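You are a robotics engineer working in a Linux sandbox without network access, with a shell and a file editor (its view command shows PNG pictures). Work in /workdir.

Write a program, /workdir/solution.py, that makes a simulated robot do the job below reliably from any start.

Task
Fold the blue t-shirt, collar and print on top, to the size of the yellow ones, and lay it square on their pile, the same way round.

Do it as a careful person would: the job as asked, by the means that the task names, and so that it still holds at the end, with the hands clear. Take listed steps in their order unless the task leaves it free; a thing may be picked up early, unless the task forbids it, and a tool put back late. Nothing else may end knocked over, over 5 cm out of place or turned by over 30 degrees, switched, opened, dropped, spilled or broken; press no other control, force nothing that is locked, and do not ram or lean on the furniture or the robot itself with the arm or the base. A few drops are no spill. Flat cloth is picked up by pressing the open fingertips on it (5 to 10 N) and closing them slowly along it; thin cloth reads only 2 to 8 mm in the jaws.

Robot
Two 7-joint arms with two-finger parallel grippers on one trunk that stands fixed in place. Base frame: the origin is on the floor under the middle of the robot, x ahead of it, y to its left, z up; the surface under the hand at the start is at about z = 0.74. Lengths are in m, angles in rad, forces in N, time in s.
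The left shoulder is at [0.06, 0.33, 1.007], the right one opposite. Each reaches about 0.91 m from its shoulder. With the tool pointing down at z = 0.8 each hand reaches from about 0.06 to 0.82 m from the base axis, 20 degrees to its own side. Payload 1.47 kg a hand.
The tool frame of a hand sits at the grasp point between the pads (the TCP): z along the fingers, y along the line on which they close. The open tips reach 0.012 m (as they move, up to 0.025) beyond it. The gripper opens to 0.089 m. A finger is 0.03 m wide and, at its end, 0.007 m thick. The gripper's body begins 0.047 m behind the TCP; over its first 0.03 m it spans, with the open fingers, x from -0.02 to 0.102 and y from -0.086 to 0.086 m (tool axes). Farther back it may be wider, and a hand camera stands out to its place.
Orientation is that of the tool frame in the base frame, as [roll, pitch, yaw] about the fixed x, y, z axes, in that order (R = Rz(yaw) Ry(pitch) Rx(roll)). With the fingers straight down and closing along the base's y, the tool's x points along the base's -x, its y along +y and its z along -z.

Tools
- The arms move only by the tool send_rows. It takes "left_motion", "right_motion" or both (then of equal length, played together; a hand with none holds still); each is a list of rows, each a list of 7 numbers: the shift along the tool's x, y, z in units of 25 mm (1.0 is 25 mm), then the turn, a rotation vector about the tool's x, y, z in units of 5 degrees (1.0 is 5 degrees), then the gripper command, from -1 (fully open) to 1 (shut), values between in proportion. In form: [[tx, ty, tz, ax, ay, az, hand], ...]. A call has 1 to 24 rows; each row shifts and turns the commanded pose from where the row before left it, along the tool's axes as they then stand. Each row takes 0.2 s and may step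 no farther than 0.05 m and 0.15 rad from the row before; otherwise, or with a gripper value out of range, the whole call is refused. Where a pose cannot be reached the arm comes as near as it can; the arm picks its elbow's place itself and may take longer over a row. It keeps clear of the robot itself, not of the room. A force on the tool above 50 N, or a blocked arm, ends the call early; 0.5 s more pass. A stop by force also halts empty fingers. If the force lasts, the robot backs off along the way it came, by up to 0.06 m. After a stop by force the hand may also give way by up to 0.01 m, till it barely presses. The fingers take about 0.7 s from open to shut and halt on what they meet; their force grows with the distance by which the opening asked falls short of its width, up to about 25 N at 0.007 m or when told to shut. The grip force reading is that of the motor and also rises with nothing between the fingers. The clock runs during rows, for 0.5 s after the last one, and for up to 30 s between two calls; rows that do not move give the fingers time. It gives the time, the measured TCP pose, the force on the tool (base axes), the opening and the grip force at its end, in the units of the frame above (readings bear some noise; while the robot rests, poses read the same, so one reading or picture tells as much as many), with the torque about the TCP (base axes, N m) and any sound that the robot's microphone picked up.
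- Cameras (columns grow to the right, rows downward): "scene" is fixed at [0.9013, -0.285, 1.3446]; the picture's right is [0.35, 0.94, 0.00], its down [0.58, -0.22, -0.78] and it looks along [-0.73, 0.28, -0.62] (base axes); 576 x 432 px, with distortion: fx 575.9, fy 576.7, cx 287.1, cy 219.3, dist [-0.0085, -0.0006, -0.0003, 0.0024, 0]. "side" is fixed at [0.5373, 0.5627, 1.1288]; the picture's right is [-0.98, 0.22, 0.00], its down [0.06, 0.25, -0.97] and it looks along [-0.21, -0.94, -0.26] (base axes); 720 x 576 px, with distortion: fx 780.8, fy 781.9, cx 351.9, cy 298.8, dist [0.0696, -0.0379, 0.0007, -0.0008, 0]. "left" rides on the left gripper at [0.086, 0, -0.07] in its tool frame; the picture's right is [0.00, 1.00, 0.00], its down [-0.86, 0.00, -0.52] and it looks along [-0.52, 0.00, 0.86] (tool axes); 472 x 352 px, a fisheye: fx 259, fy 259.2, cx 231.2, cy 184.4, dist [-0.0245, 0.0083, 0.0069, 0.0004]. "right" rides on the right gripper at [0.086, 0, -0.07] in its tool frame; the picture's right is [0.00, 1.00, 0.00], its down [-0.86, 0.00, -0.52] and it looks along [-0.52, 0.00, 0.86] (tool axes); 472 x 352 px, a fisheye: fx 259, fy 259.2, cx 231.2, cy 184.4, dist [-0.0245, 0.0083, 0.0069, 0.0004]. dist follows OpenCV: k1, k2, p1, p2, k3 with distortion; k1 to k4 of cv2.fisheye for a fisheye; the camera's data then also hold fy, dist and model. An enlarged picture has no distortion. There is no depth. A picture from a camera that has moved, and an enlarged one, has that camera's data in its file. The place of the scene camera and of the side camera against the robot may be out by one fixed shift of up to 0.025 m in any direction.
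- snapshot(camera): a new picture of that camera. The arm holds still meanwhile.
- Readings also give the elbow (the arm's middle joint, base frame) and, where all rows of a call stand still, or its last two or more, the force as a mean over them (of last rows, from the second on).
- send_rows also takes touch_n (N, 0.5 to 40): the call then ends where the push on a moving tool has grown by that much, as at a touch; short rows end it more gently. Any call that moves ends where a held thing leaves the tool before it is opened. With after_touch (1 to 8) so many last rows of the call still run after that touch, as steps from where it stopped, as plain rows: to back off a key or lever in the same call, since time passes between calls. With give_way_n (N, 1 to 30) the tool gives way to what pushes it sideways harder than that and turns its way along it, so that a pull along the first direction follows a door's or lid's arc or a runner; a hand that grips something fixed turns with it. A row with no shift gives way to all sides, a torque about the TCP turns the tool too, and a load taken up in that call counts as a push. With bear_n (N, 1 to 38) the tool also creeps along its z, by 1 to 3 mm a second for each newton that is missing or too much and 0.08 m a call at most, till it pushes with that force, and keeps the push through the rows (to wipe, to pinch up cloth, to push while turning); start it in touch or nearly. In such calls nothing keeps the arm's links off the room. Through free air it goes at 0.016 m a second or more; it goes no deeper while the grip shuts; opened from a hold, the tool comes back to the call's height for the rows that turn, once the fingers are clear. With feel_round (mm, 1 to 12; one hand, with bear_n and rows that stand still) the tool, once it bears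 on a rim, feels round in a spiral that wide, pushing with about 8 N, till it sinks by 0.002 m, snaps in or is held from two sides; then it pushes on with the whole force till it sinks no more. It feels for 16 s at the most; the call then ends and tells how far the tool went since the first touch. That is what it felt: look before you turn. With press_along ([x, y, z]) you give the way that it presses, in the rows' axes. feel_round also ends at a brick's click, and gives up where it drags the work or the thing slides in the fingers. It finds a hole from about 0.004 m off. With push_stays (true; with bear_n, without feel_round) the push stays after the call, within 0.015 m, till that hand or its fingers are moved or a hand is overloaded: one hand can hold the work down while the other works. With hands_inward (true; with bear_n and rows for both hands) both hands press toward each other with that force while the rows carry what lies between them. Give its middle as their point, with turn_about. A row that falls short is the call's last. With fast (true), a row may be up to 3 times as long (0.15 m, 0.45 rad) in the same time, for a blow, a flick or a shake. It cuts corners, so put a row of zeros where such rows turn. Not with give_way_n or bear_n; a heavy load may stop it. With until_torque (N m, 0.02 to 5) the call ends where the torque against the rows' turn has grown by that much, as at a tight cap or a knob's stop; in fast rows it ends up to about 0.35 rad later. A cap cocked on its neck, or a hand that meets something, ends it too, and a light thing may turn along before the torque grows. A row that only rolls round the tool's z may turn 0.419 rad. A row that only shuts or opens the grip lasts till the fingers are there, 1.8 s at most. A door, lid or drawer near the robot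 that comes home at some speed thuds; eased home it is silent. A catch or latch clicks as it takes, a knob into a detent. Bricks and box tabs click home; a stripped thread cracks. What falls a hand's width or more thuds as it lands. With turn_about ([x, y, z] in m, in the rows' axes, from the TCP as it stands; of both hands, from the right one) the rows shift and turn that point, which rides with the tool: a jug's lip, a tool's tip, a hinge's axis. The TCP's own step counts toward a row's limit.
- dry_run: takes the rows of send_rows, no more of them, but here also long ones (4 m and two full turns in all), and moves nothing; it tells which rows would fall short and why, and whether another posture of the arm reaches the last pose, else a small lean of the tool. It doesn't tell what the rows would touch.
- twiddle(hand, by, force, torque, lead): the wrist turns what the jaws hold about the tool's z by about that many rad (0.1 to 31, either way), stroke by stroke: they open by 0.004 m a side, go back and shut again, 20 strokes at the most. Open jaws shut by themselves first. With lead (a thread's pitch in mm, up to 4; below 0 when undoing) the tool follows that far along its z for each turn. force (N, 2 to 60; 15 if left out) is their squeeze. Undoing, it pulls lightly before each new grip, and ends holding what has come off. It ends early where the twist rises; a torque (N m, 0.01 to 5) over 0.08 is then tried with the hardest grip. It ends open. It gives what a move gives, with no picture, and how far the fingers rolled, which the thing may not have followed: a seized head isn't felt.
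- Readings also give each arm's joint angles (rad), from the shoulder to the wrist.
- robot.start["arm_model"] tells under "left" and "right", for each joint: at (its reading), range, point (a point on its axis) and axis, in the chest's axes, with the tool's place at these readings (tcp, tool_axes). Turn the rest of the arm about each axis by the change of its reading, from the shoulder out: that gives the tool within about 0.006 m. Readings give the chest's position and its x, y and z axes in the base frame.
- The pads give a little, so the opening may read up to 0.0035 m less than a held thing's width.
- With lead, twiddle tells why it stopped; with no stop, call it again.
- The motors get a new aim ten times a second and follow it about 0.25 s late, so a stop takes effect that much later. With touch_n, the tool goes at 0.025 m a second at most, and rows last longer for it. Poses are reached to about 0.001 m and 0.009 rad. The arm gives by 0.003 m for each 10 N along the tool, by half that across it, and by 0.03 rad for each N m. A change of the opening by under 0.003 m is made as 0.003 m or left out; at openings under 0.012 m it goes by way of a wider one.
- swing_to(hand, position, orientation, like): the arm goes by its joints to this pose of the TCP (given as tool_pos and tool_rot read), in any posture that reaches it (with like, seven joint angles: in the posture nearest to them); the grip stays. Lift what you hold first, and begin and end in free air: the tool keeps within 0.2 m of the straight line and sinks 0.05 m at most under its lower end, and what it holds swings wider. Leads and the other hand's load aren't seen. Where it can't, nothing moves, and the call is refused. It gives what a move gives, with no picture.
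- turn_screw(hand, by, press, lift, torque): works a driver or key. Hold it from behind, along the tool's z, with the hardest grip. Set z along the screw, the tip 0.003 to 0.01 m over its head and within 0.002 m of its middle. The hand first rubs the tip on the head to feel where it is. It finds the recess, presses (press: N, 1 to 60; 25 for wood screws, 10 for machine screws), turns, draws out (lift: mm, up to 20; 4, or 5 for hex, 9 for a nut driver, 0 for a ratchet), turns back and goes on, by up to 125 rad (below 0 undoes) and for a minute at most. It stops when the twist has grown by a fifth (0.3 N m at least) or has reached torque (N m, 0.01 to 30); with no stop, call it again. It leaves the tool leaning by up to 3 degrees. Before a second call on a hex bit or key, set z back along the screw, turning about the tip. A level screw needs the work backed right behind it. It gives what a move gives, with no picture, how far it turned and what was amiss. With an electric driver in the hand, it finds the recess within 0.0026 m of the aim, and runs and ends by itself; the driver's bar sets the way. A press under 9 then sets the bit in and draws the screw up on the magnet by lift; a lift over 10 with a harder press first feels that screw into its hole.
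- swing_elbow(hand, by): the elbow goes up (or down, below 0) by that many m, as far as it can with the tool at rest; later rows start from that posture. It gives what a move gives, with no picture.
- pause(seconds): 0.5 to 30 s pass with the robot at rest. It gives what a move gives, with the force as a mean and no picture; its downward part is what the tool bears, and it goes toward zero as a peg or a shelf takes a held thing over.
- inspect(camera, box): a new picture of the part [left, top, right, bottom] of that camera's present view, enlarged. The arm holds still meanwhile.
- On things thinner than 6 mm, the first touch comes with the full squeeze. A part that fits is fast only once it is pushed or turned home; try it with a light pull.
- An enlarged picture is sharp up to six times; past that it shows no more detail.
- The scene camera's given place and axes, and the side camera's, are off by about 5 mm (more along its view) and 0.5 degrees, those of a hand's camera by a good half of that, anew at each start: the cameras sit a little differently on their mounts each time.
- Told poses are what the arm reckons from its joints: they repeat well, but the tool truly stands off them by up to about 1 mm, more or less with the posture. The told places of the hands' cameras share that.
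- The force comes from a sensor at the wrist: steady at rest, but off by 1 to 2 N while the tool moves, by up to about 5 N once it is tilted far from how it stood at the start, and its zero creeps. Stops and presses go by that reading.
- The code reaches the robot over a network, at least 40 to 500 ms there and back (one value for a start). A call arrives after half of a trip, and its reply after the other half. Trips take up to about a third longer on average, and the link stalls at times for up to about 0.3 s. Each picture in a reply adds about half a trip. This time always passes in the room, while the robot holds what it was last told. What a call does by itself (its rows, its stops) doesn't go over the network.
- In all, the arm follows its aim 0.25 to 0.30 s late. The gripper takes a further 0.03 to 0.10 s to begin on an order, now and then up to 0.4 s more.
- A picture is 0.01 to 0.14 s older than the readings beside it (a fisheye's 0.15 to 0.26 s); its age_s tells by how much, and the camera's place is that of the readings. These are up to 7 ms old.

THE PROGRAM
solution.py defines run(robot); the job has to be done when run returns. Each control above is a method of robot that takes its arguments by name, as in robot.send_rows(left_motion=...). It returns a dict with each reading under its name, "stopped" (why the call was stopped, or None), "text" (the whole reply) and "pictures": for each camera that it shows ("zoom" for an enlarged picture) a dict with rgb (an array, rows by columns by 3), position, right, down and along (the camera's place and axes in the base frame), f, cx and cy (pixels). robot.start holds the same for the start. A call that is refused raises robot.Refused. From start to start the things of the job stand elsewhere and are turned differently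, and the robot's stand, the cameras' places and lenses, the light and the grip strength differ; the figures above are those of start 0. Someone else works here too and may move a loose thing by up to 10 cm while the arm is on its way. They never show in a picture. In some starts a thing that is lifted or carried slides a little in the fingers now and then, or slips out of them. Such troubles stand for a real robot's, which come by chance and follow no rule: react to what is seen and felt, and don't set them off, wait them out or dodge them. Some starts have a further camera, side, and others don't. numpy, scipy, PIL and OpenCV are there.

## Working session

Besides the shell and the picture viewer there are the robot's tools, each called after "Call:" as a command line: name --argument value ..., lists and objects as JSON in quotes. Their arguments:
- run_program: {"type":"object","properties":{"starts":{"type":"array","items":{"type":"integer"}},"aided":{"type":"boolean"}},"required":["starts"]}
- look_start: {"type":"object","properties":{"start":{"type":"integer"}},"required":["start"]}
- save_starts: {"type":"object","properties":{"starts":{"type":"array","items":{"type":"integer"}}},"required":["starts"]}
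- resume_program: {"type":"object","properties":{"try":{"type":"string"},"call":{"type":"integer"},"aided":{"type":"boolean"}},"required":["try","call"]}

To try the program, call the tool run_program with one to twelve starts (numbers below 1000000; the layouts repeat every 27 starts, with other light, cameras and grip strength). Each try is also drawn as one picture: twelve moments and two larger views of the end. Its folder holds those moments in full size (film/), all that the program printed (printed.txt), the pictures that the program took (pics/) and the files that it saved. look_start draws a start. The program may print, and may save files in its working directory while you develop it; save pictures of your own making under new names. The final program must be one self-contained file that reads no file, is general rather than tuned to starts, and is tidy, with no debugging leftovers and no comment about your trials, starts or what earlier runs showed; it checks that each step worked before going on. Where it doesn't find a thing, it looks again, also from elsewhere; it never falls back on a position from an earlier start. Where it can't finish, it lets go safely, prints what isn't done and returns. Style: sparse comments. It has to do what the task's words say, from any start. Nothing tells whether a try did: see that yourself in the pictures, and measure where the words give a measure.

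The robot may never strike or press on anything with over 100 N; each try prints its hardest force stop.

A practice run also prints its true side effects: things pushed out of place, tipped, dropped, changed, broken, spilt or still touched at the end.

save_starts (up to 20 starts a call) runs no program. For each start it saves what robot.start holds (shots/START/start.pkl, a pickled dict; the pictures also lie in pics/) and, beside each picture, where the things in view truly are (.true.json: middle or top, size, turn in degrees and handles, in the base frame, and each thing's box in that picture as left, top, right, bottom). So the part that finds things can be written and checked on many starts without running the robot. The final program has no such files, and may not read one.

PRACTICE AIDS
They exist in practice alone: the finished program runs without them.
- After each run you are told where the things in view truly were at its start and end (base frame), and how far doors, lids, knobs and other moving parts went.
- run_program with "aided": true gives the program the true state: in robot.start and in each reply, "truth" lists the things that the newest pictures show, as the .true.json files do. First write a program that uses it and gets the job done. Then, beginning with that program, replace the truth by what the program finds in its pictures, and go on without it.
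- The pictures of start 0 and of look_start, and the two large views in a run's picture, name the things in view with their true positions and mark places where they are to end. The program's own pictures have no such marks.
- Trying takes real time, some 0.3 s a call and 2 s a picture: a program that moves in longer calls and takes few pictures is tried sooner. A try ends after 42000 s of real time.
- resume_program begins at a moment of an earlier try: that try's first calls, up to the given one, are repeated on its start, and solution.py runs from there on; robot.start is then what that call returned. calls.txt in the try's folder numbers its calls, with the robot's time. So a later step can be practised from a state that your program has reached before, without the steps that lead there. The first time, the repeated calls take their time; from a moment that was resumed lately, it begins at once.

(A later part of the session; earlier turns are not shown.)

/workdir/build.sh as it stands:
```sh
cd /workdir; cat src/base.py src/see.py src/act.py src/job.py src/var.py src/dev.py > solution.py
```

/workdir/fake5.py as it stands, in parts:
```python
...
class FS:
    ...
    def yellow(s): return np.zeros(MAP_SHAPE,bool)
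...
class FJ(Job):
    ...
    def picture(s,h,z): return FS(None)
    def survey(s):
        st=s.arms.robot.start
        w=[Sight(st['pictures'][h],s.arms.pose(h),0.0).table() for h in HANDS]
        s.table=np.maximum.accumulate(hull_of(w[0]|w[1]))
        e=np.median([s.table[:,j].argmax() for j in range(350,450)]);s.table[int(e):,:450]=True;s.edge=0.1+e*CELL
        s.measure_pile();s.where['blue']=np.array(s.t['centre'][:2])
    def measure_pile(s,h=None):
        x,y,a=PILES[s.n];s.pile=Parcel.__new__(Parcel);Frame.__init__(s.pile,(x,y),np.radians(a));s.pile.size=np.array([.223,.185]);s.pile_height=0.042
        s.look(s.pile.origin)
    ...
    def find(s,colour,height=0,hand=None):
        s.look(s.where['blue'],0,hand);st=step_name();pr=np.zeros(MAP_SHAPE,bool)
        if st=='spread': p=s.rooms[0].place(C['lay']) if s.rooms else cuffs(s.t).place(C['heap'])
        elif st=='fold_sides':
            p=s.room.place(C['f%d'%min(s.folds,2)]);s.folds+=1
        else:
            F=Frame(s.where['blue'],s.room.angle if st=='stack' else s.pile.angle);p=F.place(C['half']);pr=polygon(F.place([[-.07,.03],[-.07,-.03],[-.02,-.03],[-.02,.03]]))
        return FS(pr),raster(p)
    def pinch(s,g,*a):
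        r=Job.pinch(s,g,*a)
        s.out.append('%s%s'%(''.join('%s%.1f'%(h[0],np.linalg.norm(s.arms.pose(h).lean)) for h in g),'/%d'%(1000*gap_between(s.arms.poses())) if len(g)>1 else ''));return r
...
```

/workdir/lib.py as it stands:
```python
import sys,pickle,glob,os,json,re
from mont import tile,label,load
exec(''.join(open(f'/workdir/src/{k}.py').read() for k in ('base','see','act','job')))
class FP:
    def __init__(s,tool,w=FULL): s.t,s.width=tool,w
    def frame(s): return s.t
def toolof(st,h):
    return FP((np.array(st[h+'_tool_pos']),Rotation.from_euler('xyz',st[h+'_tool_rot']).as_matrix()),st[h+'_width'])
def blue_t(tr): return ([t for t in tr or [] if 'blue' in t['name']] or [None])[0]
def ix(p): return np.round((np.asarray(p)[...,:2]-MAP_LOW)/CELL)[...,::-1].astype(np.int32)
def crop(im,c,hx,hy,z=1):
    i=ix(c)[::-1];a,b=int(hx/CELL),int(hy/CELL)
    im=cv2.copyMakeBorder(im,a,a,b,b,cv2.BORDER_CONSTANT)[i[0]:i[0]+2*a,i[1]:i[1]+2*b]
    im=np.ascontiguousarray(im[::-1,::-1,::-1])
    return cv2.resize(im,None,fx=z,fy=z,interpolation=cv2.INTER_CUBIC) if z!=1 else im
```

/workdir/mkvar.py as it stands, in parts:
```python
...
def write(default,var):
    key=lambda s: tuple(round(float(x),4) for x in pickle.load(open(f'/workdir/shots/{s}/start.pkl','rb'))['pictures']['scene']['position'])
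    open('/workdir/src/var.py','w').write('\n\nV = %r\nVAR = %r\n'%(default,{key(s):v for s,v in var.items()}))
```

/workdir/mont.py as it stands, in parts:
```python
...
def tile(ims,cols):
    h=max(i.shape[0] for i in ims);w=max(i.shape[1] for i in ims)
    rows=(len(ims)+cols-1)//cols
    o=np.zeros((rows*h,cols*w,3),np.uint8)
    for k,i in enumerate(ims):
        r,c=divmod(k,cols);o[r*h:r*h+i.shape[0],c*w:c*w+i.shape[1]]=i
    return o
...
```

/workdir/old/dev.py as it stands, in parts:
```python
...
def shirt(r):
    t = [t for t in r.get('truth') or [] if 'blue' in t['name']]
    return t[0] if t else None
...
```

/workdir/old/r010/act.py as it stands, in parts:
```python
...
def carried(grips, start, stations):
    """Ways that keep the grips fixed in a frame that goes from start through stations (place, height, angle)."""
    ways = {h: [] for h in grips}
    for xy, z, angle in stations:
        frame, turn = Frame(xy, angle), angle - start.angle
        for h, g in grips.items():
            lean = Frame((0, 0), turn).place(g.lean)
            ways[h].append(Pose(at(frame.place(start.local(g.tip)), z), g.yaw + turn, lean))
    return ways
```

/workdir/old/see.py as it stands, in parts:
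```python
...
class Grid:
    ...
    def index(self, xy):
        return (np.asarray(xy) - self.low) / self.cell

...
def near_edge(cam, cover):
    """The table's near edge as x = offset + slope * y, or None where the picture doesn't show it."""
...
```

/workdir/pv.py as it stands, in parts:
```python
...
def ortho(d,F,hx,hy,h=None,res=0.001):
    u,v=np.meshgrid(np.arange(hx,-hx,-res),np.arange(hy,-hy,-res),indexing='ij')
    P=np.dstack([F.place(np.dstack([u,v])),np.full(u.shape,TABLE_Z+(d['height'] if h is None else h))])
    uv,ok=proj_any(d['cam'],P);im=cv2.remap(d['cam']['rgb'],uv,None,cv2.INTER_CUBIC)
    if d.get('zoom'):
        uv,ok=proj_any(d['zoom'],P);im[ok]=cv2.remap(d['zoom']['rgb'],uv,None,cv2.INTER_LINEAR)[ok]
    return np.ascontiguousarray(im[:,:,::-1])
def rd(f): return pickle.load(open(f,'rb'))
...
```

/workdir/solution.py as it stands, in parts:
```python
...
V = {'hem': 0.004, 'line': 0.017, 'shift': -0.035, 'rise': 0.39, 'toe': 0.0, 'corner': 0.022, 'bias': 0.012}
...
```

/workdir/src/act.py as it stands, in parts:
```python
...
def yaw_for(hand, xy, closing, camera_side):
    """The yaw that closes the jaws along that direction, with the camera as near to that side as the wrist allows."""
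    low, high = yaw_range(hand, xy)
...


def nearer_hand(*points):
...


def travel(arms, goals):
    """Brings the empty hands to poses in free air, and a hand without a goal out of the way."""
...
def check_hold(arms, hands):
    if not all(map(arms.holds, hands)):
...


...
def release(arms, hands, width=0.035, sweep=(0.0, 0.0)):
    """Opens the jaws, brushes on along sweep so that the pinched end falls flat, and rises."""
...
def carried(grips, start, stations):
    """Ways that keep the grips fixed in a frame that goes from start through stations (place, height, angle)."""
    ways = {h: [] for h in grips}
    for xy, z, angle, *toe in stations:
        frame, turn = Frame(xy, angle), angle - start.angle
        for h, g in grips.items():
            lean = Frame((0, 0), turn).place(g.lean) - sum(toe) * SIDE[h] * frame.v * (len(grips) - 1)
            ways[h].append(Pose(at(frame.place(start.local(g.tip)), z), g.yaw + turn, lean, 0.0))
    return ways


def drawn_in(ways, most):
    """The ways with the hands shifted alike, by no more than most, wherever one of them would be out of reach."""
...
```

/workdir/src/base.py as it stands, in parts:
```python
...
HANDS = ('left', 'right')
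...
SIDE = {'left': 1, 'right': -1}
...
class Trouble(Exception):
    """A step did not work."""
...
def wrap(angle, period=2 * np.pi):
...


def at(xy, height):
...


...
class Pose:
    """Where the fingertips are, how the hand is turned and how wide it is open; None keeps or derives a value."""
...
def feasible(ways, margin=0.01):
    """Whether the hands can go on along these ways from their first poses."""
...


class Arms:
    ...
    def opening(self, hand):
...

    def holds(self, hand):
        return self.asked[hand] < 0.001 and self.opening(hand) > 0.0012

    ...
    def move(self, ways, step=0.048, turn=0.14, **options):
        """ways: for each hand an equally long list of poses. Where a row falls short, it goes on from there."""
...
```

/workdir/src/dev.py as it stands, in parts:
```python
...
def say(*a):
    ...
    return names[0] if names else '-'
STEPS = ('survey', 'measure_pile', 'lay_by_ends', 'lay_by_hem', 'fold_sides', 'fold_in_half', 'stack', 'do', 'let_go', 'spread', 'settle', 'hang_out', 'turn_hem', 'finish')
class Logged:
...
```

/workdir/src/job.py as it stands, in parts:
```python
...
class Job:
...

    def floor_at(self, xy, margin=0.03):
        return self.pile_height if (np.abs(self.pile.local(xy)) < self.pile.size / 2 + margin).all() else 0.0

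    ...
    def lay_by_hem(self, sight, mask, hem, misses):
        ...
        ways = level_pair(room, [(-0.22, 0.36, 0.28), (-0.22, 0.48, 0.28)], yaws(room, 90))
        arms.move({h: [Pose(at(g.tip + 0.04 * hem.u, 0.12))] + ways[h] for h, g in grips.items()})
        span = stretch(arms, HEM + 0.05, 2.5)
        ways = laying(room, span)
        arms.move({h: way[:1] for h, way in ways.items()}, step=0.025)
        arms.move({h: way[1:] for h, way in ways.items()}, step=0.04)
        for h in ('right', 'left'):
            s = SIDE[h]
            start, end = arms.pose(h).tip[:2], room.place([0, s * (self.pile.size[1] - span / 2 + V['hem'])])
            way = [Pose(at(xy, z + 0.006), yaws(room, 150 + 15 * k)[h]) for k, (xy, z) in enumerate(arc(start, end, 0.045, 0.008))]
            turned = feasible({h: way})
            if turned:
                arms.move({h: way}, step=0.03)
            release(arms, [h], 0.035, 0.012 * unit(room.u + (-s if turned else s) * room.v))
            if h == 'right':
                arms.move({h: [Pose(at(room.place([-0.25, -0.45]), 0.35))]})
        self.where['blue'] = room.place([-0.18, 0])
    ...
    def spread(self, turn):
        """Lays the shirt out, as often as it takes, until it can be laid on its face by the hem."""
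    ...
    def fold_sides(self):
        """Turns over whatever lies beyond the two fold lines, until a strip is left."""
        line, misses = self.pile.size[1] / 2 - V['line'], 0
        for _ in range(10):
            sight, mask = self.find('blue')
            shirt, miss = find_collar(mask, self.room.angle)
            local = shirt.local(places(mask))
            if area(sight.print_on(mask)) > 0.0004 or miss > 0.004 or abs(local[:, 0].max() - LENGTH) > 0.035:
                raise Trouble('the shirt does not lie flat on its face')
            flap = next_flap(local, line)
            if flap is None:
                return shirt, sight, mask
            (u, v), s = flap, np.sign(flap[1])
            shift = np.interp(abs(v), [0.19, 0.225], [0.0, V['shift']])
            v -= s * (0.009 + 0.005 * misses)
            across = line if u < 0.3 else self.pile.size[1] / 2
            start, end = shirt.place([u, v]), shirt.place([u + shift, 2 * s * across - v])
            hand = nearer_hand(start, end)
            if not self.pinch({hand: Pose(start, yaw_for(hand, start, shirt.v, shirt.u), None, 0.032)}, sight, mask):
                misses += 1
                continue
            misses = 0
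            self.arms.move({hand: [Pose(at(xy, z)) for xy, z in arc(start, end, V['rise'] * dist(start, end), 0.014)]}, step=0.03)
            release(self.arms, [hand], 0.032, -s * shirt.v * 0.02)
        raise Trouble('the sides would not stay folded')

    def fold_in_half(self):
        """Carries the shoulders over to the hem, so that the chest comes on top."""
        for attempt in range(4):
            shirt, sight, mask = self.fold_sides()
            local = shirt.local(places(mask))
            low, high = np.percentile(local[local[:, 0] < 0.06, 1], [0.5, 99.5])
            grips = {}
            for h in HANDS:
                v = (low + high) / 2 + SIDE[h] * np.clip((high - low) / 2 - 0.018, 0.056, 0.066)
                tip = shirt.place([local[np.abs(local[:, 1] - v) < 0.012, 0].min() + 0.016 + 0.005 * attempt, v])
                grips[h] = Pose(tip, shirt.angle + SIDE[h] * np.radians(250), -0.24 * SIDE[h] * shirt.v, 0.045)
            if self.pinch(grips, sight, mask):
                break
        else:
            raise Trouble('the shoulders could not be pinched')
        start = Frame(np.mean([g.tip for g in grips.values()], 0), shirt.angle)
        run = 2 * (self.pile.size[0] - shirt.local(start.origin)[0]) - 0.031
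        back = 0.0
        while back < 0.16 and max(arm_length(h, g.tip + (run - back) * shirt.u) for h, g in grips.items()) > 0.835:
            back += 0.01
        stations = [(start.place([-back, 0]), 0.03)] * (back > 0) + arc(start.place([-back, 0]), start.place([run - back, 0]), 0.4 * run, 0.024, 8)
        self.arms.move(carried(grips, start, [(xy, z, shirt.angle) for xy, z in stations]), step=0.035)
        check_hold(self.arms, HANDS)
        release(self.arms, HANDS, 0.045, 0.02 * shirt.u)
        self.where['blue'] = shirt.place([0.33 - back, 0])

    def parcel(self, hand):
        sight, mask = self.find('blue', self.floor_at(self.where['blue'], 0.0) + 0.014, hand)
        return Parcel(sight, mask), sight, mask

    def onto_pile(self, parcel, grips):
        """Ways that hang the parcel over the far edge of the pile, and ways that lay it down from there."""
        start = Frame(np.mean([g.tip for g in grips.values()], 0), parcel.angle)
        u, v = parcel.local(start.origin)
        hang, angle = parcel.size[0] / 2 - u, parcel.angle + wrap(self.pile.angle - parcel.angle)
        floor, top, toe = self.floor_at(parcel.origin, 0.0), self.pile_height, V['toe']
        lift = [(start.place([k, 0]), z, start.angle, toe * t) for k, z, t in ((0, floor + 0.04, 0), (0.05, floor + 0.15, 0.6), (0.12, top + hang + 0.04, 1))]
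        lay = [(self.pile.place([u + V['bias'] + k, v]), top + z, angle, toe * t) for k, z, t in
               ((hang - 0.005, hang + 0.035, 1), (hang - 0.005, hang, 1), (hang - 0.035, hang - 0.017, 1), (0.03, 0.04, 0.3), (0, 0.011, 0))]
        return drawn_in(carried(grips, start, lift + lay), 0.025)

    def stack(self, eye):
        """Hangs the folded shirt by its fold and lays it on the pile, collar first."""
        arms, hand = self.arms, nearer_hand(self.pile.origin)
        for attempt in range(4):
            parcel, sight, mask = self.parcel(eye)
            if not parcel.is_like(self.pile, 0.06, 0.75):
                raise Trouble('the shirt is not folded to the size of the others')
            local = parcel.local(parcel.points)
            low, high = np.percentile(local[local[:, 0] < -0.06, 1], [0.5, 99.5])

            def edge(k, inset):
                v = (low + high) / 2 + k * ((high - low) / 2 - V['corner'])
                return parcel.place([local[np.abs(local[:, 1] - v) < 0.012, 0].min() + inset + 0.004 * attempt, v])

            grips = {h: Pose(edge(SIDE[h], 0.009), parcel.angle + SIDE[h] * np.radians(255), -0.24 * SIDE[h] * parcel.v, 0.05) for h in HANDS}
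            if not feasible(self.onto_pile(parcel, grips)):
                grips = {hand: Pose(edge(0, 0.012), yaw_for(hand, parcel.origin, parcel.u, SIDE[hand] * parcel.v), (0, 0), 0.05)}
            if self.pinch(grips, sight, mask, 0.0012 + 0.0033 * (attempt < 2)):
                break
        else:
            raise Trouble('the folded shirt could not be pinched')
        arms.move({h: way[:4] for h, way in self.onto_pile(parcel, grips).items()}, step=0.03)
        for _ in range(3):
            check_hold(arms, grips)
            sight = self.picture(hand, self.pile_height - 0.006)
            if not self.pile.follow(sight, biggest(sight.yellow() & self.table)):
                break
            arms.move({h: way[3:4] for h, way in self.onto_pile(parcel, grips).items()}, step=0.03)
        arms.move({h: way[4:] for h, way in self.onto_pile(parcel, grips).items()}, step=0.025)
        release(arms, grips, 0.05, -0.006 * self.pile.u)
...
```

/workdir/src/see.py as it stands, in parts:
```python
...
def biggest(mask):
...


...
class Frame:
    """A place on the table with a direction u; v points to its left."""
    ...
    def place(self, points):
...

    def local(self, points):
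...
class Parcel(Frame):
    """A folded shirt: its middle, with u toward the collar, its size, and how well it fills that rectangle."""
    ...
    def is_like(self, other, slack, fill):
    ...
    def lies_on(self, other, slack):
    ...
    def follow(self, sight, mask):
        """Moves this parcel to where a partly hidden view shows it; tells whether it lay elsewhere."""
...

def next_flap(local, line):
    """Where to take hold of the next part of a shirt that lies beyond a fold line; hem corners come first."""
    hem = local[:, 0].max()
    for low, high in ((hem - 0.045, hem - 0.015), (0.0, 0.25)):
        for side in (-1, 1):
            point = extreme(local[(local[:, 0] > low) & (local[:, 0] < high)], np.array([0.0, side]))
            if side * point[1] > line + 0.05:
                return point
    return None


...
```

View /workdir/v/a.png

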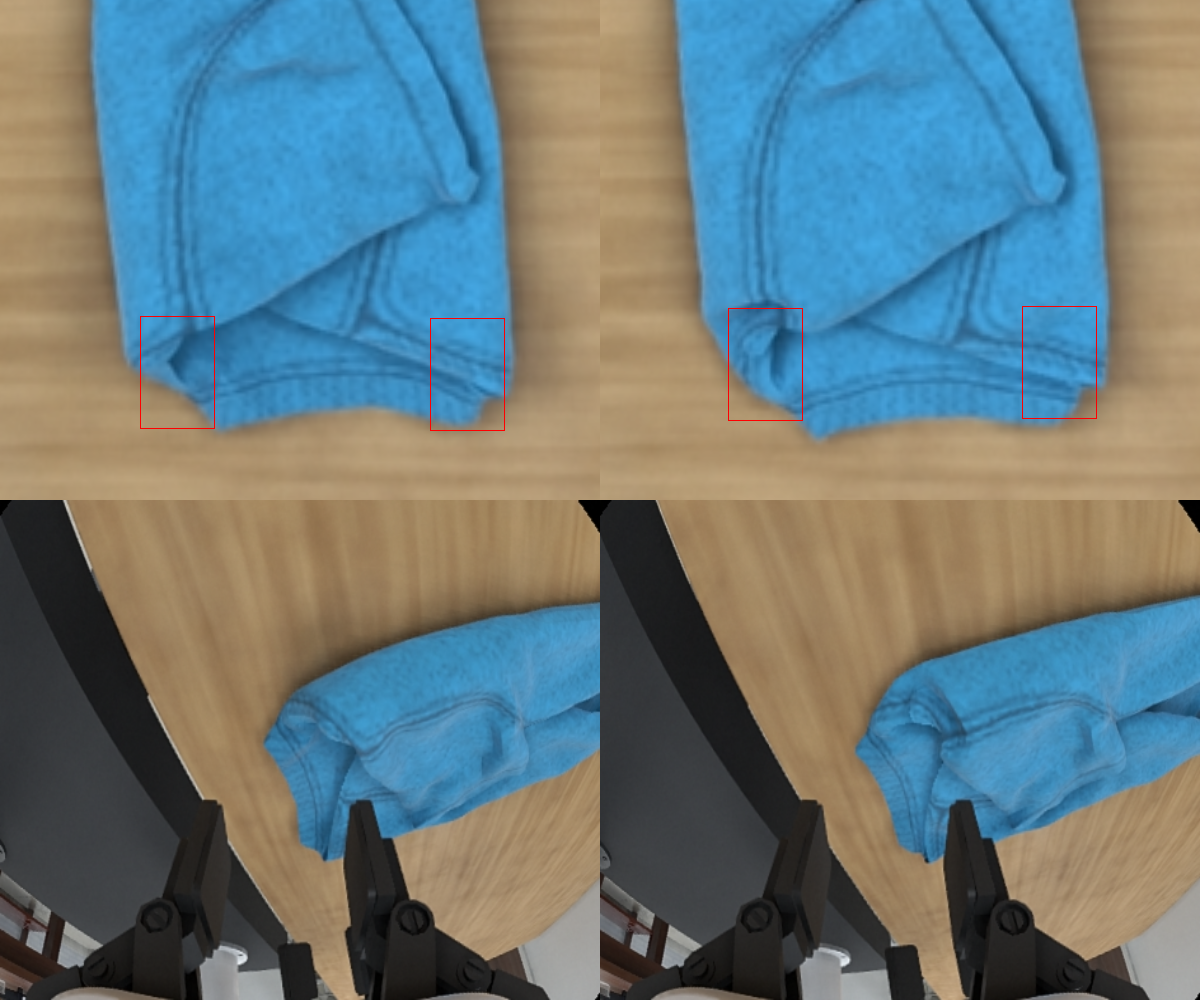

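```bash
cd /workdir && python pv.py 012 44,63,61 fold_sides_blue all 0.26 0.27 3 0.001; grep -h "PINCH fold_sides" -A2 runs/012_start44/log.txt | cut -c1-200
```

```text
PINCH fold_sides True {'r': ([0.359, -0.355], -175, [0.0, 0.0], 0.0035)} gap 0.395
 65 fold_sides send_[12] t=142.6 real=63 L 0.299 0.470 1.175 w0.0353 F0 q-0.5,-0.6,0.3 | R 0.343 -0.184 0.780 w0.0035 F1 q0.6,-0.1,0.4 
 66 fold_sides send_[7] t=144.6 real=32 L 0.299 0.470 1.175 w0.0353 F0 q-0.5,-0.6,0.3 | R 0.339 -0.154 0.900 w0.0318 F0 q0.6,-0.4,0.5 
--
PINCH fold_sides True {'r': ([0.377, 0.031], -174, [0.0, 0.0], 0.0056)} gap 0.291
 76 fold_sides send_[17] t=166.5 real=62 L 0.300 0.581 1.175 w0.0353 F1 q-0.5,-0.4,0.1 | R 0.369 -0.259 0.780 w0.0028 F1 q0.4,-0.1,0.2 
 77 fold_sides send_[7] t=168.7 real=33 L 0.300 0.581 1.175 w0.0353 F1 q-0.5,-0.4,0.1 | R 0.373 -0.289 0.900 w0.0318 F0 q0.4,-0.5,0.1 
```

View /workdir/v/a.png

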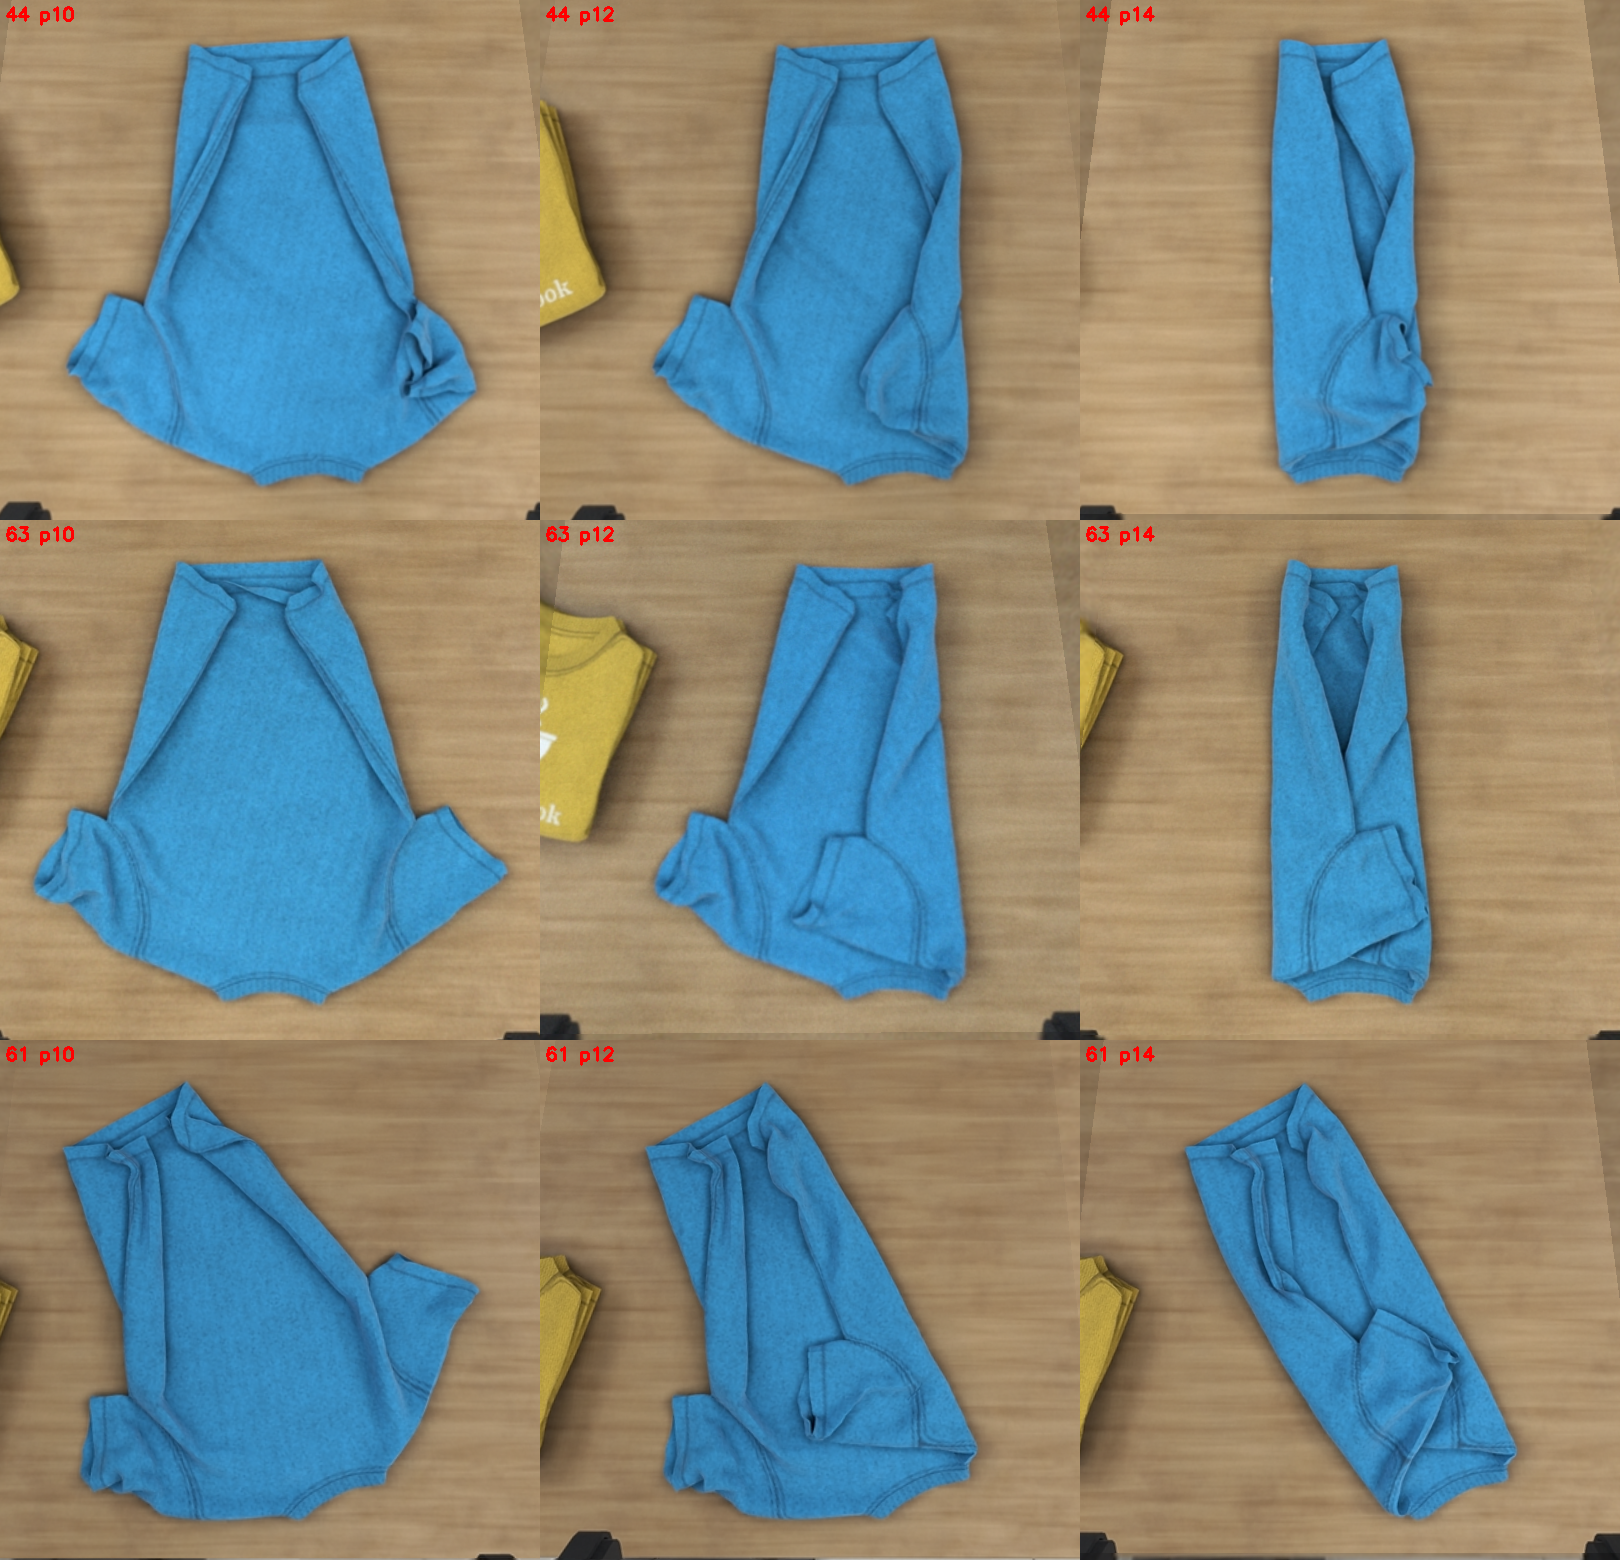

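```bash
cd /workdir && cat > t7.py <<'E'
from pv import *
ims=[]
for f,g in (('p14_fold_sides_blue',[[0.271,0.039],[0.27,-0.077]]),('p15_fold_in_half_left',[[0.271,0.039]]),('p16_fold_in_half_right',[[0.27,-0.077]]),('p17_fold_sides_blue',[[0.274,0.044],[0.275,-0.074]]),('p18_fold_in_half_left',[[0.274,0.044]]),('p19_fold_in_half_right',[[0.275,-0.074]])):
    d=rd(f'runs/012_start46/{f}.pkl');C=Frame([0.3,-0.01],0);res=0.0005
    im=ortho(d,C,0.08,0.12,res=res)
    for p in g:
        L=C.local(p);c=(int((0.12-L[1])/res),int((0.08-L[0])/res))
        cv2.rectangle(im,(c[0]-int(.015/res),c[1]-int(.0225/res)),(c[0]+int(.015/res),c[1]+int(.0225/res)),(0,0,255),1)
    ims.append(im)
cv2.imwrite('v/a.png',tile(ims,3))
E
python t7.py; grep -h -o "w0.000[0-9]" runs/01[02]_start*/log.txt | sort | uniq -c
```

```text
      4 w0.0000
      1 w0.0007
```

View /workdir/v/a.png

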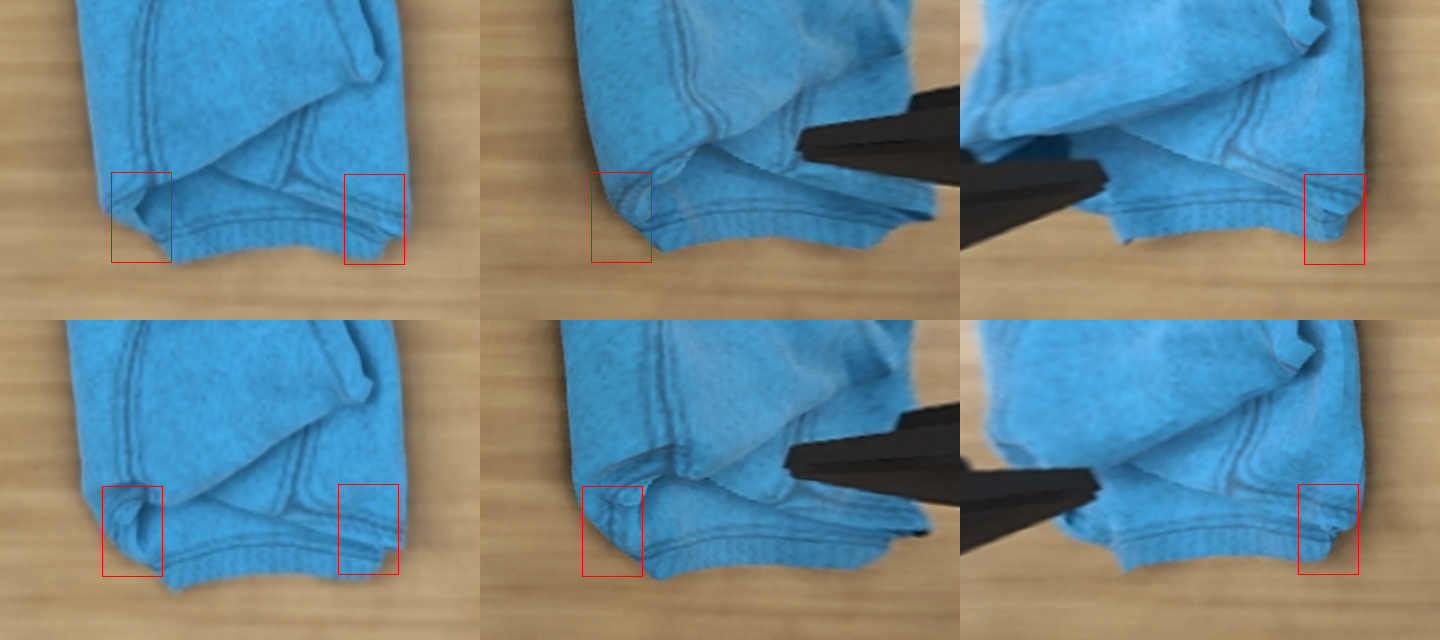

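```bash
cd /workdir && mkdir -p old/r012 && cp src/*.py solution.py old/r012/ && cat mkvar.py && cat fake5.py && python - <<'E'
import re
def sub(f,a,b,n=1):
    s=open(f).read();assert s.count(a)>=1,(f,a);open(f,'w').write(s.replace(a,b) if n==0 else s.replace(a,b,n))
sub('src/base.py',"self.opening(hand) > 0.0012","self.opening(hand) > 0.0005")
sub('src/act.py',"""    for xy, z, angle, *toe in stations:
        frame, turn = Frame(xy, angle), angle - start.angle
        for h, g in grips.items():
            lean = Frame((0, 0), turn).place(g.lean) - sum(toe) * SIDE[h] * frame.v * (len(grips) - 1)
            ways[h].append(Pose(at(frame.place(start.local(g.tip)), z), g.yaw + turn, lean, 0.0))
""","""    for xy, z, angle in stations:
        frame, turn = Frame(xy, angle), Frame((0, 0), angle - start.angle)
        for h, g in grips.items():
            ways[h].append(Pose(at(frame.place(start.local(g.tip)), z), g.yaw + turn.angle, turn.place(g.lean), 0.0))
""")
sub('src/see.py','''def next_flap(''','''def near_edge(local, v):
    """Where the cloth begins on the line at v."""
    return local[np.argsort(np.abs(local[:, 1] - v))[:400], 0].min()


def next_flap(''')
s=open('src/job.py').read()
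s=s.replace("room.place([0, s * (self.pile.size[1] - span / 2 + V['hem'])])","room.place([0, s * (2 * self.fold_line() - span / 2 + V['hem'])])")
s=s.replace("    def floor_at(","""    def fold_line(self):
        \"\"\"How far from its middle the shirt's sides are folded; the folds ease outward afterwards.\"\"\"
        return self.pile.size[1] / 2 - V['line']

    def floor_at(""")
s=s.replace("line, misses = self.pile.size[1] / 2 - V['line'], 0","line, misses = self.fold_line(), 0")
s=s.replace("""            across = line if u < 0.3 else self.pile.size[1] / 2
            start, end = shirt.place([u, v]), shirt.place([u + shift, 2 * s * across - v])
""","""            start, end = shirt.place([u, v]), shirt.place([u + shift, 2 * s * line - v])
""")
s=s.replace("shift = np.interp(abs(v), [0.19, 0.225], [0.0, V['shift']])","shift = V['shift']")
s=s.replace("local[np.abs(local[:, 1] - v) < 0.012, 0].min() + 0.016 + 0.005 * attempt","near_edge(local, v) + 0.015 + 0.005 * attempt")
s=s.replace("""            if self.pinch(grips, sight, mask):
                break
        else:
            raise Trouble('the shoulders could not be pinched')""","""            if self.pinch(grips, sight, mask, 0.0012 + 0.001 * (attempt < 2)):
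                break
        else:
            raise Trouble('the shoulders could not be pinched')""")
s=s.replace("""        check_hold(self.arms, HANDS)
        release(self.arms, HANDS, 0.045""","""        release(self.arms, HANDS, 0.045""")
s=s[:s.index("    def parcel(self, hand):")]+'''    def onto_pile(self, parcel, grips):
        """Ways that hang the parcel over the far edge of the pile and lay it down from there."""
        start = Frame(np.mean([g.tip for g in grips.values()], 0), parcel.angle)
        u, v = parcel.local(start.origin)
        hang, angle = parcel.size[0] / 2 - u, parcel.angle + wrap(self.pile.angle - parcel.angle)
        floor, top = self.floor_at(parcel.origin, 0.0), self.pile_height
        lift = [(start.place([k, 0]), z, start.angle) for k, z in ((0, floor + 0.04), (0.05, floor + 0.15), (0.12, top + hang + 0.04))]
        lay = [(self.pile.place([u + V['bias'] + k, v]), top + z, angle) for k, z in
               ((hang - 0.005, hang + 0.035), (hang - 0.005, hang), (hang - 0.035, hang - 0.017), (0.03, 0.04), (0, 0.011))]
        return drawn_in(carried(grips, start, lift + lay), 0.025)

    def carry_over(self, parcel, sight, mask, misses):
        """Hangs the folded shirt by its fold and lays it on the pile, collar first; tells whether it got hold of it."""
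        arms, hand = self.arms, nearer_hand(self.pile.origin)
        local = parcel.local(parcel.points)
        low, high = np.percentile(local[local[:, 0] < -0.06, 1], [0.5, 99.5])

        def edge(side, inset):
            v = (low + high) / 2 + side * max((high - low) / 2 - V['corner'], 0.056)
            return parcel.place([near_edge(local, v) + inset + 0.004 * misses, v])

        def follow_way(legs, step):
            arms.move({h: way[legs] for h, way in self.onto_pile(parcel, grips).items()}, step=step)

        grips = {h: Pose(edge(SIDE[h], 0.008), parcel.angle + SIDE[h] * np.radians(255), -0.24 * SIDE[h] * parcel.v, 0.05) for h in HANDS}
        if not feasible(self.onto_pile(parcel, grips)):
            grips = {hand: Pose(edge(0, 0.012), yaw_for(hand, parcel.origin, parcel.u, SIDE[hand] * parcel.v), (0, 0), 0.05)}
        if not self.pinch(grips, sight, mask, 0.0012 + 0.0033 * (misses < 2)):
            return False
        follow_way(slice(4), 0.03)
        for _ in range(3):
            check_hold(arms, grips)
            sight = self.picture(hand, self.pile_height - 0.006)
            if not self.pile.follow(sight, biggest(sight.yellow() & self.table)):
                break
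            follow_way(slice(3, 4), 0.03)
        follow_way(slice(4, None), 0.025)
        release(arms, grips, 0.05, -0.006 * self.pile.u)
        self.where['blue'] = self.where['yellow'] = self.pile.origin
        return True

    def stack(self):
        """Lays the folded shirt on the pile, and once more where it does not lie square."""
        eye = nearer_hand(self.pile.origin, self.where['blue'])
        self.measure_pile(eye)
        misses = 0
        for _ in range(6):
            sight, mask = self.find('blue', self.floor_at(self.where['blue'], 0.0) + 0.014, eye)
            parcel = Parcel(sight, mask)
            say('CHECK', parcel.size.round(3), self.pile.size.round(3), '%.2f' % parcel.fill, parcel.is_like(self.pile, 0.025, 0.8), parcel.lies_on(self.pile, 0.022))
            placed = parcel.lies_on(self.pile, 0.022)
            if not parcel.is_like(self.pile, *((0.025, 0.8) if placed else (0.06, 0.75))):
                raise Trouble('the shirt is not folded to the size of the others')
            if placed:
                return
            misses = 0 if self.carry_over(parcel, sight, mask, misses) else misses + 1
        raise Trouble('the shirt does not lie square on the pile')

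    def do(self):
        self.survey()
        self.spread(0)
        self.fold_in_half()
        try:
            self.stack()
        finally:
            travel(self.arms, {})
'''
open('src/job.py','w').write(s)
E
sed -i "s/'fold_in_half', 'stack', 'do'/'fold_in_half', 'carry_over', 'stack', 'do'/" src/dev.py
```

```text
# writes src/var.py from a dict start -> variant; starts are told apart by the scene camera's place
import pickle
def write(default,var):
    key=lambda s: tuple(round(float(x),4) for x in pickle.load(open(f'/workdir/shots/{s}/start.pkl','rb'))['pictures']['scene']['position'])
    open('/workdir/src/var.py','w').write('\n\nV = %r\nVAR = %r\n'%(default,{key(s):v for s,v in var.items()}))
# kinematic dry run of the whole plan on a layout, with canned cloth shapes
import os,sys,pickle,json,glob
os.makedirs('/tmp/f',exist_ok=True);os.chdir('/tmp/f')
exec(open('/workdir/solution.py').read())
class FP:
    def __init__(s,tool,w=FULL): s.t,s.width=tool,w
    def frame(s): return s.t
def canned(tag,h=0.004,s=1):
    d=pickle.load(open(f'/workdir/runs/008_start{s}/sv_{tag}.pkl','rb'));S=Sight(d['cams'][0],FP(d['tool']),h)
    return places(biggest(S.blue())),[t for t in d['truth'] if 'blue' in t['name']][0]
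def raster(p):
    m=np.zeros(MAP_SHAPE,bool);i=np.round((p-MAP_LOW)/CELL).astype(int).clip(0,np.array(MAP_SHAPE)-1);m[i[:,0],i[:,1]]=1
    return ndimage.binary_closing(m,iterations=2)
def cuffs(t):
    oc=np.array(t['own_corners'])[2:,:2];return Frame(oc.mean(0),angle_of(oc[0]-oc[1]))
C={}
p,t=canned('0heap');C['heap']=cuffs(t).local(p)
C['lay']=Frame((0.66,-0.105),0).local(canned('1lay')[0])
for k,tag in (('f0','3hemr'),('f1','3heml'),('f2','4sides')): C[k]=Frame((0.77,-0.105),0).local(canned(tag)[0])
C['flat']=places(polygon(np.array([(u+0.2,v) for u,v in both_sides(COLLAR+FLANK)])))-[0.59,0.01]
p=canned('5half',0.016)[0];C['half']=p-(p.min(0)+p.max(0))/2
class Robot:
    class Refused(Exception): pass
    def __init__(s,n):
        s.start=pickle.load(open(f'/workdir/shots/{n}/start.pkl','rb'));s.st=dict(s.start);s.notes=[]
        for h in HANDS:
            s.st[h+'_joint angles']=list(s.st[h+'_joint angles'])
        s.gap=1;s.rows=0
    def send_rows(s,**k):
        st=s.st=dict(s.st)
        for h in HANDS:
            rows=k.get(h+'_motion')
            if not rows: continue
            assert len(rows)<=24
            p=np.array(st[h+'_tool_pos']);R=Rotation.from_euler('xyz',st[h+'_tool_rot']).as_matrix();q=list(st[h+'_joint angles'])
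            for r in rows[:(13 if len(rows)>10 else 2)] if 'touch_n' in k else rows:
                r=np.array(r);m=3 if k.get('fast') else 1
                assert np.linalg.norm(r[:3])*.025<=0.05*m and np.linalg.norm(r[3:6])*np.radians(5)<=0.15*m and abs(r[6])<=1,(r,)
                a0=azimuth(h,p);p=p+R@r[:3]*.025;R=R@Rotation.from_rotvec(r[3:6]*np.radians(5)).as_matrix();q[6]+=SIDE[h]*(-r[5]*np.radians(5)-wrap(azimuth(h,p)-a0))
                z=R[:,2];lean=unit(z[:2])*np.arccos(np.clip(-z[2],-1,1));sp=wrist_span(h,p+TIP*z,lean)
                if sp>0.644: s.notes.append((step_name(),h[0],'span',round(sp,2)))
                if np.linalg.norm(lean)>0.75: s.notes.append((step_name(),h[0],'lean',round(np.linalg.norm(lean),1)))
            q[0]=-SIDE[h]*azimuth(h,p)
            st[h+'_tool_pos']=list(p);st[h+'_tool_rot']=list(Rotation.from_matrix(R).as_euler('xyz'));st[h+'_joint angles']=q
            st[h+'_width']=max(0.006,(1-r[6])*0.089/2)
        st['stopped']='touch' if 'touch_n' in k else None
        st['clock']+=0.5+0.2*len(k.get('left_motion') or k.get('right_motion'))
        return st
    def pause(s,**k): return s.st
    def swing_to(s,**k): return s.st
class FS:
    height=0.004
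    def __init__(s,pr): s.pr=pr
    def print_on(s,m): return s.pr
    def yellow(s): return np.zeros(MAP_SHAPE,bool)
has_moved=lambda *a:False
Parcel.follow=lambda *a:False
if len(sys.argv)>1 and '=' in sys.argv[1]: V.update(eval('dict(%s)'%sys.argv.pop(1)))
class FJ(Job):
    def __init__(s,n):
        Job.__init__(s,Robot(n));s.n=n;s.out=[];s.rooms=[]
        tr=json.load(open(f'/workdir/shots/{n}/pics/000_left.true.json'))['things']
        s.t=[t for t in tr if 'blue' in t['name']][0];s.folds=0
    def picture(s,h,z): return FS(None)
    def survey(s):
        st=s.arms.robot.start
        w=[Sight(st['pictures'][h],s.arms.pose(h),0.0).table() for h in HANDS]
        s.table=np.maximum.accumulate(hull_of(w[0]|w[1]))
        e=np.median([s.table[:,j].argmax() for j in range(350,450)]);s.table[int(e):,:450]=True;s.edge=0.1+e*CELL
        s.measure_pile();s.where['blue']=np.array(s.t['centre'][:2])
    def measure_pile(s,h=None):
        x,y,a=PILES[s.n];s.pile=Parcel.__new__(Parcel);Frame.__init__(s.pile,(x,y),np.radians(a));s.pile.size=np.array([.223,.185]);s.pile_height=0.042
        s.look(s.pile.origin)
    def room_for(s,o,h,w):
        s.room=Job.room_for(s,o,h,w);s.rooms.append(s.room)
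        P=s.room.place(line_through(o+o[:1]))
        s.out.append('room %.2f %.2f %3.0f e%.3f p%.3f'%(*s.room.origin,np.degrees(s.room.angle),P[:,0].min()-s.edge,-sample(depth_in(polygon(s.pile.corners())),P).max()));return s.room
    def find(s,colour,height=0,hand=None):
        s.look(s.where['blue'],0,hand);st=step_name();pr=np.zeros(MAP_SHAPE,bool)
        if st=='spread': p=s.rooms[0].place(C['lay']) if s.rooms else cuffs(s.t).place(C['heap'])
        elif st=='fold_sides':
            p=s.room.place(C['f%d'%min(s.folds,2)]);s.folds+=1
        else:
            F=Frame(s.where['blue'],s.room.angle if st=='stack' else s.pile.angle);p=F.place(C['half']);pr=polygon(F.place([[-.07,.03],[-.07,-.03],[-.02,-.03],[-.02,.03]]))
        return FS(pr),raster(p)
    def pinch(s,g,*a):
        r=Job.pinch(s,g,*a)
        s.out.append('%s%s'%(''.join('%s%.1f'%(h[0],np.linalg.norm(s.arms.pose(h).lean)) for h in g),'/%d'%(1000*gap_between(s.arms.poses())) if len(g)>1 else ''));return r
for n in map(int,sys.argv[1:]) if len(sys.argv)>1 else range(27):
    j=FJ(n)
    try: j.do()
    except Trouble as e: j.out.append('TROUBLE %s %s'%(e,[f.name for f in traceback.extract_tb(e.__traceback__)][1:]))
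    N={}
    for a,b,c,v in j.arms.robot.notes: N[a[-4:]+' '+b+' '+c]=max(N.get(a[-4:]+' '+b+' '+c,0),float(v))
    print(n,' '.join(j.out),N or '',flush=True)
```

Call:
save_starts --starts '[82,83,84,85,86,87,89,91,92,94,95,100,97,99,103,105,106,107]'

```text
shots/82: start.pkl, pics/000_scene.true.json, pics/000_right.true.json, pics/000_left.true.json, pics/000_side.true.json
shots/83: start.pkl, pics/000_scene.true.json, pics/000_right.true.json, pics/000_left.true.json, pics/000_side.true.json
shots/84: start.pkl, pics/000_scene.true.json, pics/000_right.true.json, pics/000_left.true.json, pics/000_side.true.json
shots/85: start.pkl, pics/000_scene.true.json, pics/000_right.true.json, pics/000_left.true.json, pics/000_side.true.json
shots/86: start.pkl, pics/000_scene.true.json, pics/000_right.true.json, pics/000_left.true.json, pics/000_side.true.json
shots/87: start.pkl, pics/000_scene.true.json, pics/000_right.true.json, pics/000_left.true.json, pics/000_side.true.json
shots/89: start.pkl, pics/000_scene.true.json, pics/000_right.true.json, pics/000_left.true.json, pics/000_side.true.json
shots/91: start.pkl, pics/000_scene.true.json, pics/000_right.true.json, pics/000_left.true.json, pics/000_side.true.json
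shots/92: start.pkl, pics/000_scene.true.json, pics/000_right.true.json, pics/000_left.true.json, pics/000_side.true.json
shots/94: start.pkl, pics/000_scene.true.json, pics/000_right.true.json, pics/000_left.true.json, pics/000_side.true.json
shots/95: start.pkl, pics/000_scene.true.json, pics/000_right.true.json, pics/000_left.true.json, pics/000_side.true.json
shots/100: start.pkl, pics/000_scene.true.json, pics/000_right.true.json, pics/000_left.true.json, pics/000_side.true.json
shots/97: start.pkl, pics/000_scene.true.json, pics/000_right.true.json, pics/000_left.true.json, pics/000_side.true.json
shots/99: start.pkl, pics/000_scene.true.json, pics/000_right.true.json, pics/000_left.true.json, pics/000_side.true.json
shots/103: start.pkl, pics/000_scene.true.json, pics/000_right.true.json, pics/000_left.true.json, pics/000_side.true.json
shots/105: start.pkl, pics/000_scene.true.json, pics/000_right.true.json, pics/000_left.true.json, pics/000_side.true.json
shots/106: start.pkl, pics/000_scene.true.json, pics/000_right.true.json, pics/000_left.true.json, pics/000_side.true.json
shots/107: start.pkl, pics/000_scene.true.json, pics/000_right.true.json, pics/000_left.true.json, pics/000_side.true.json
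```

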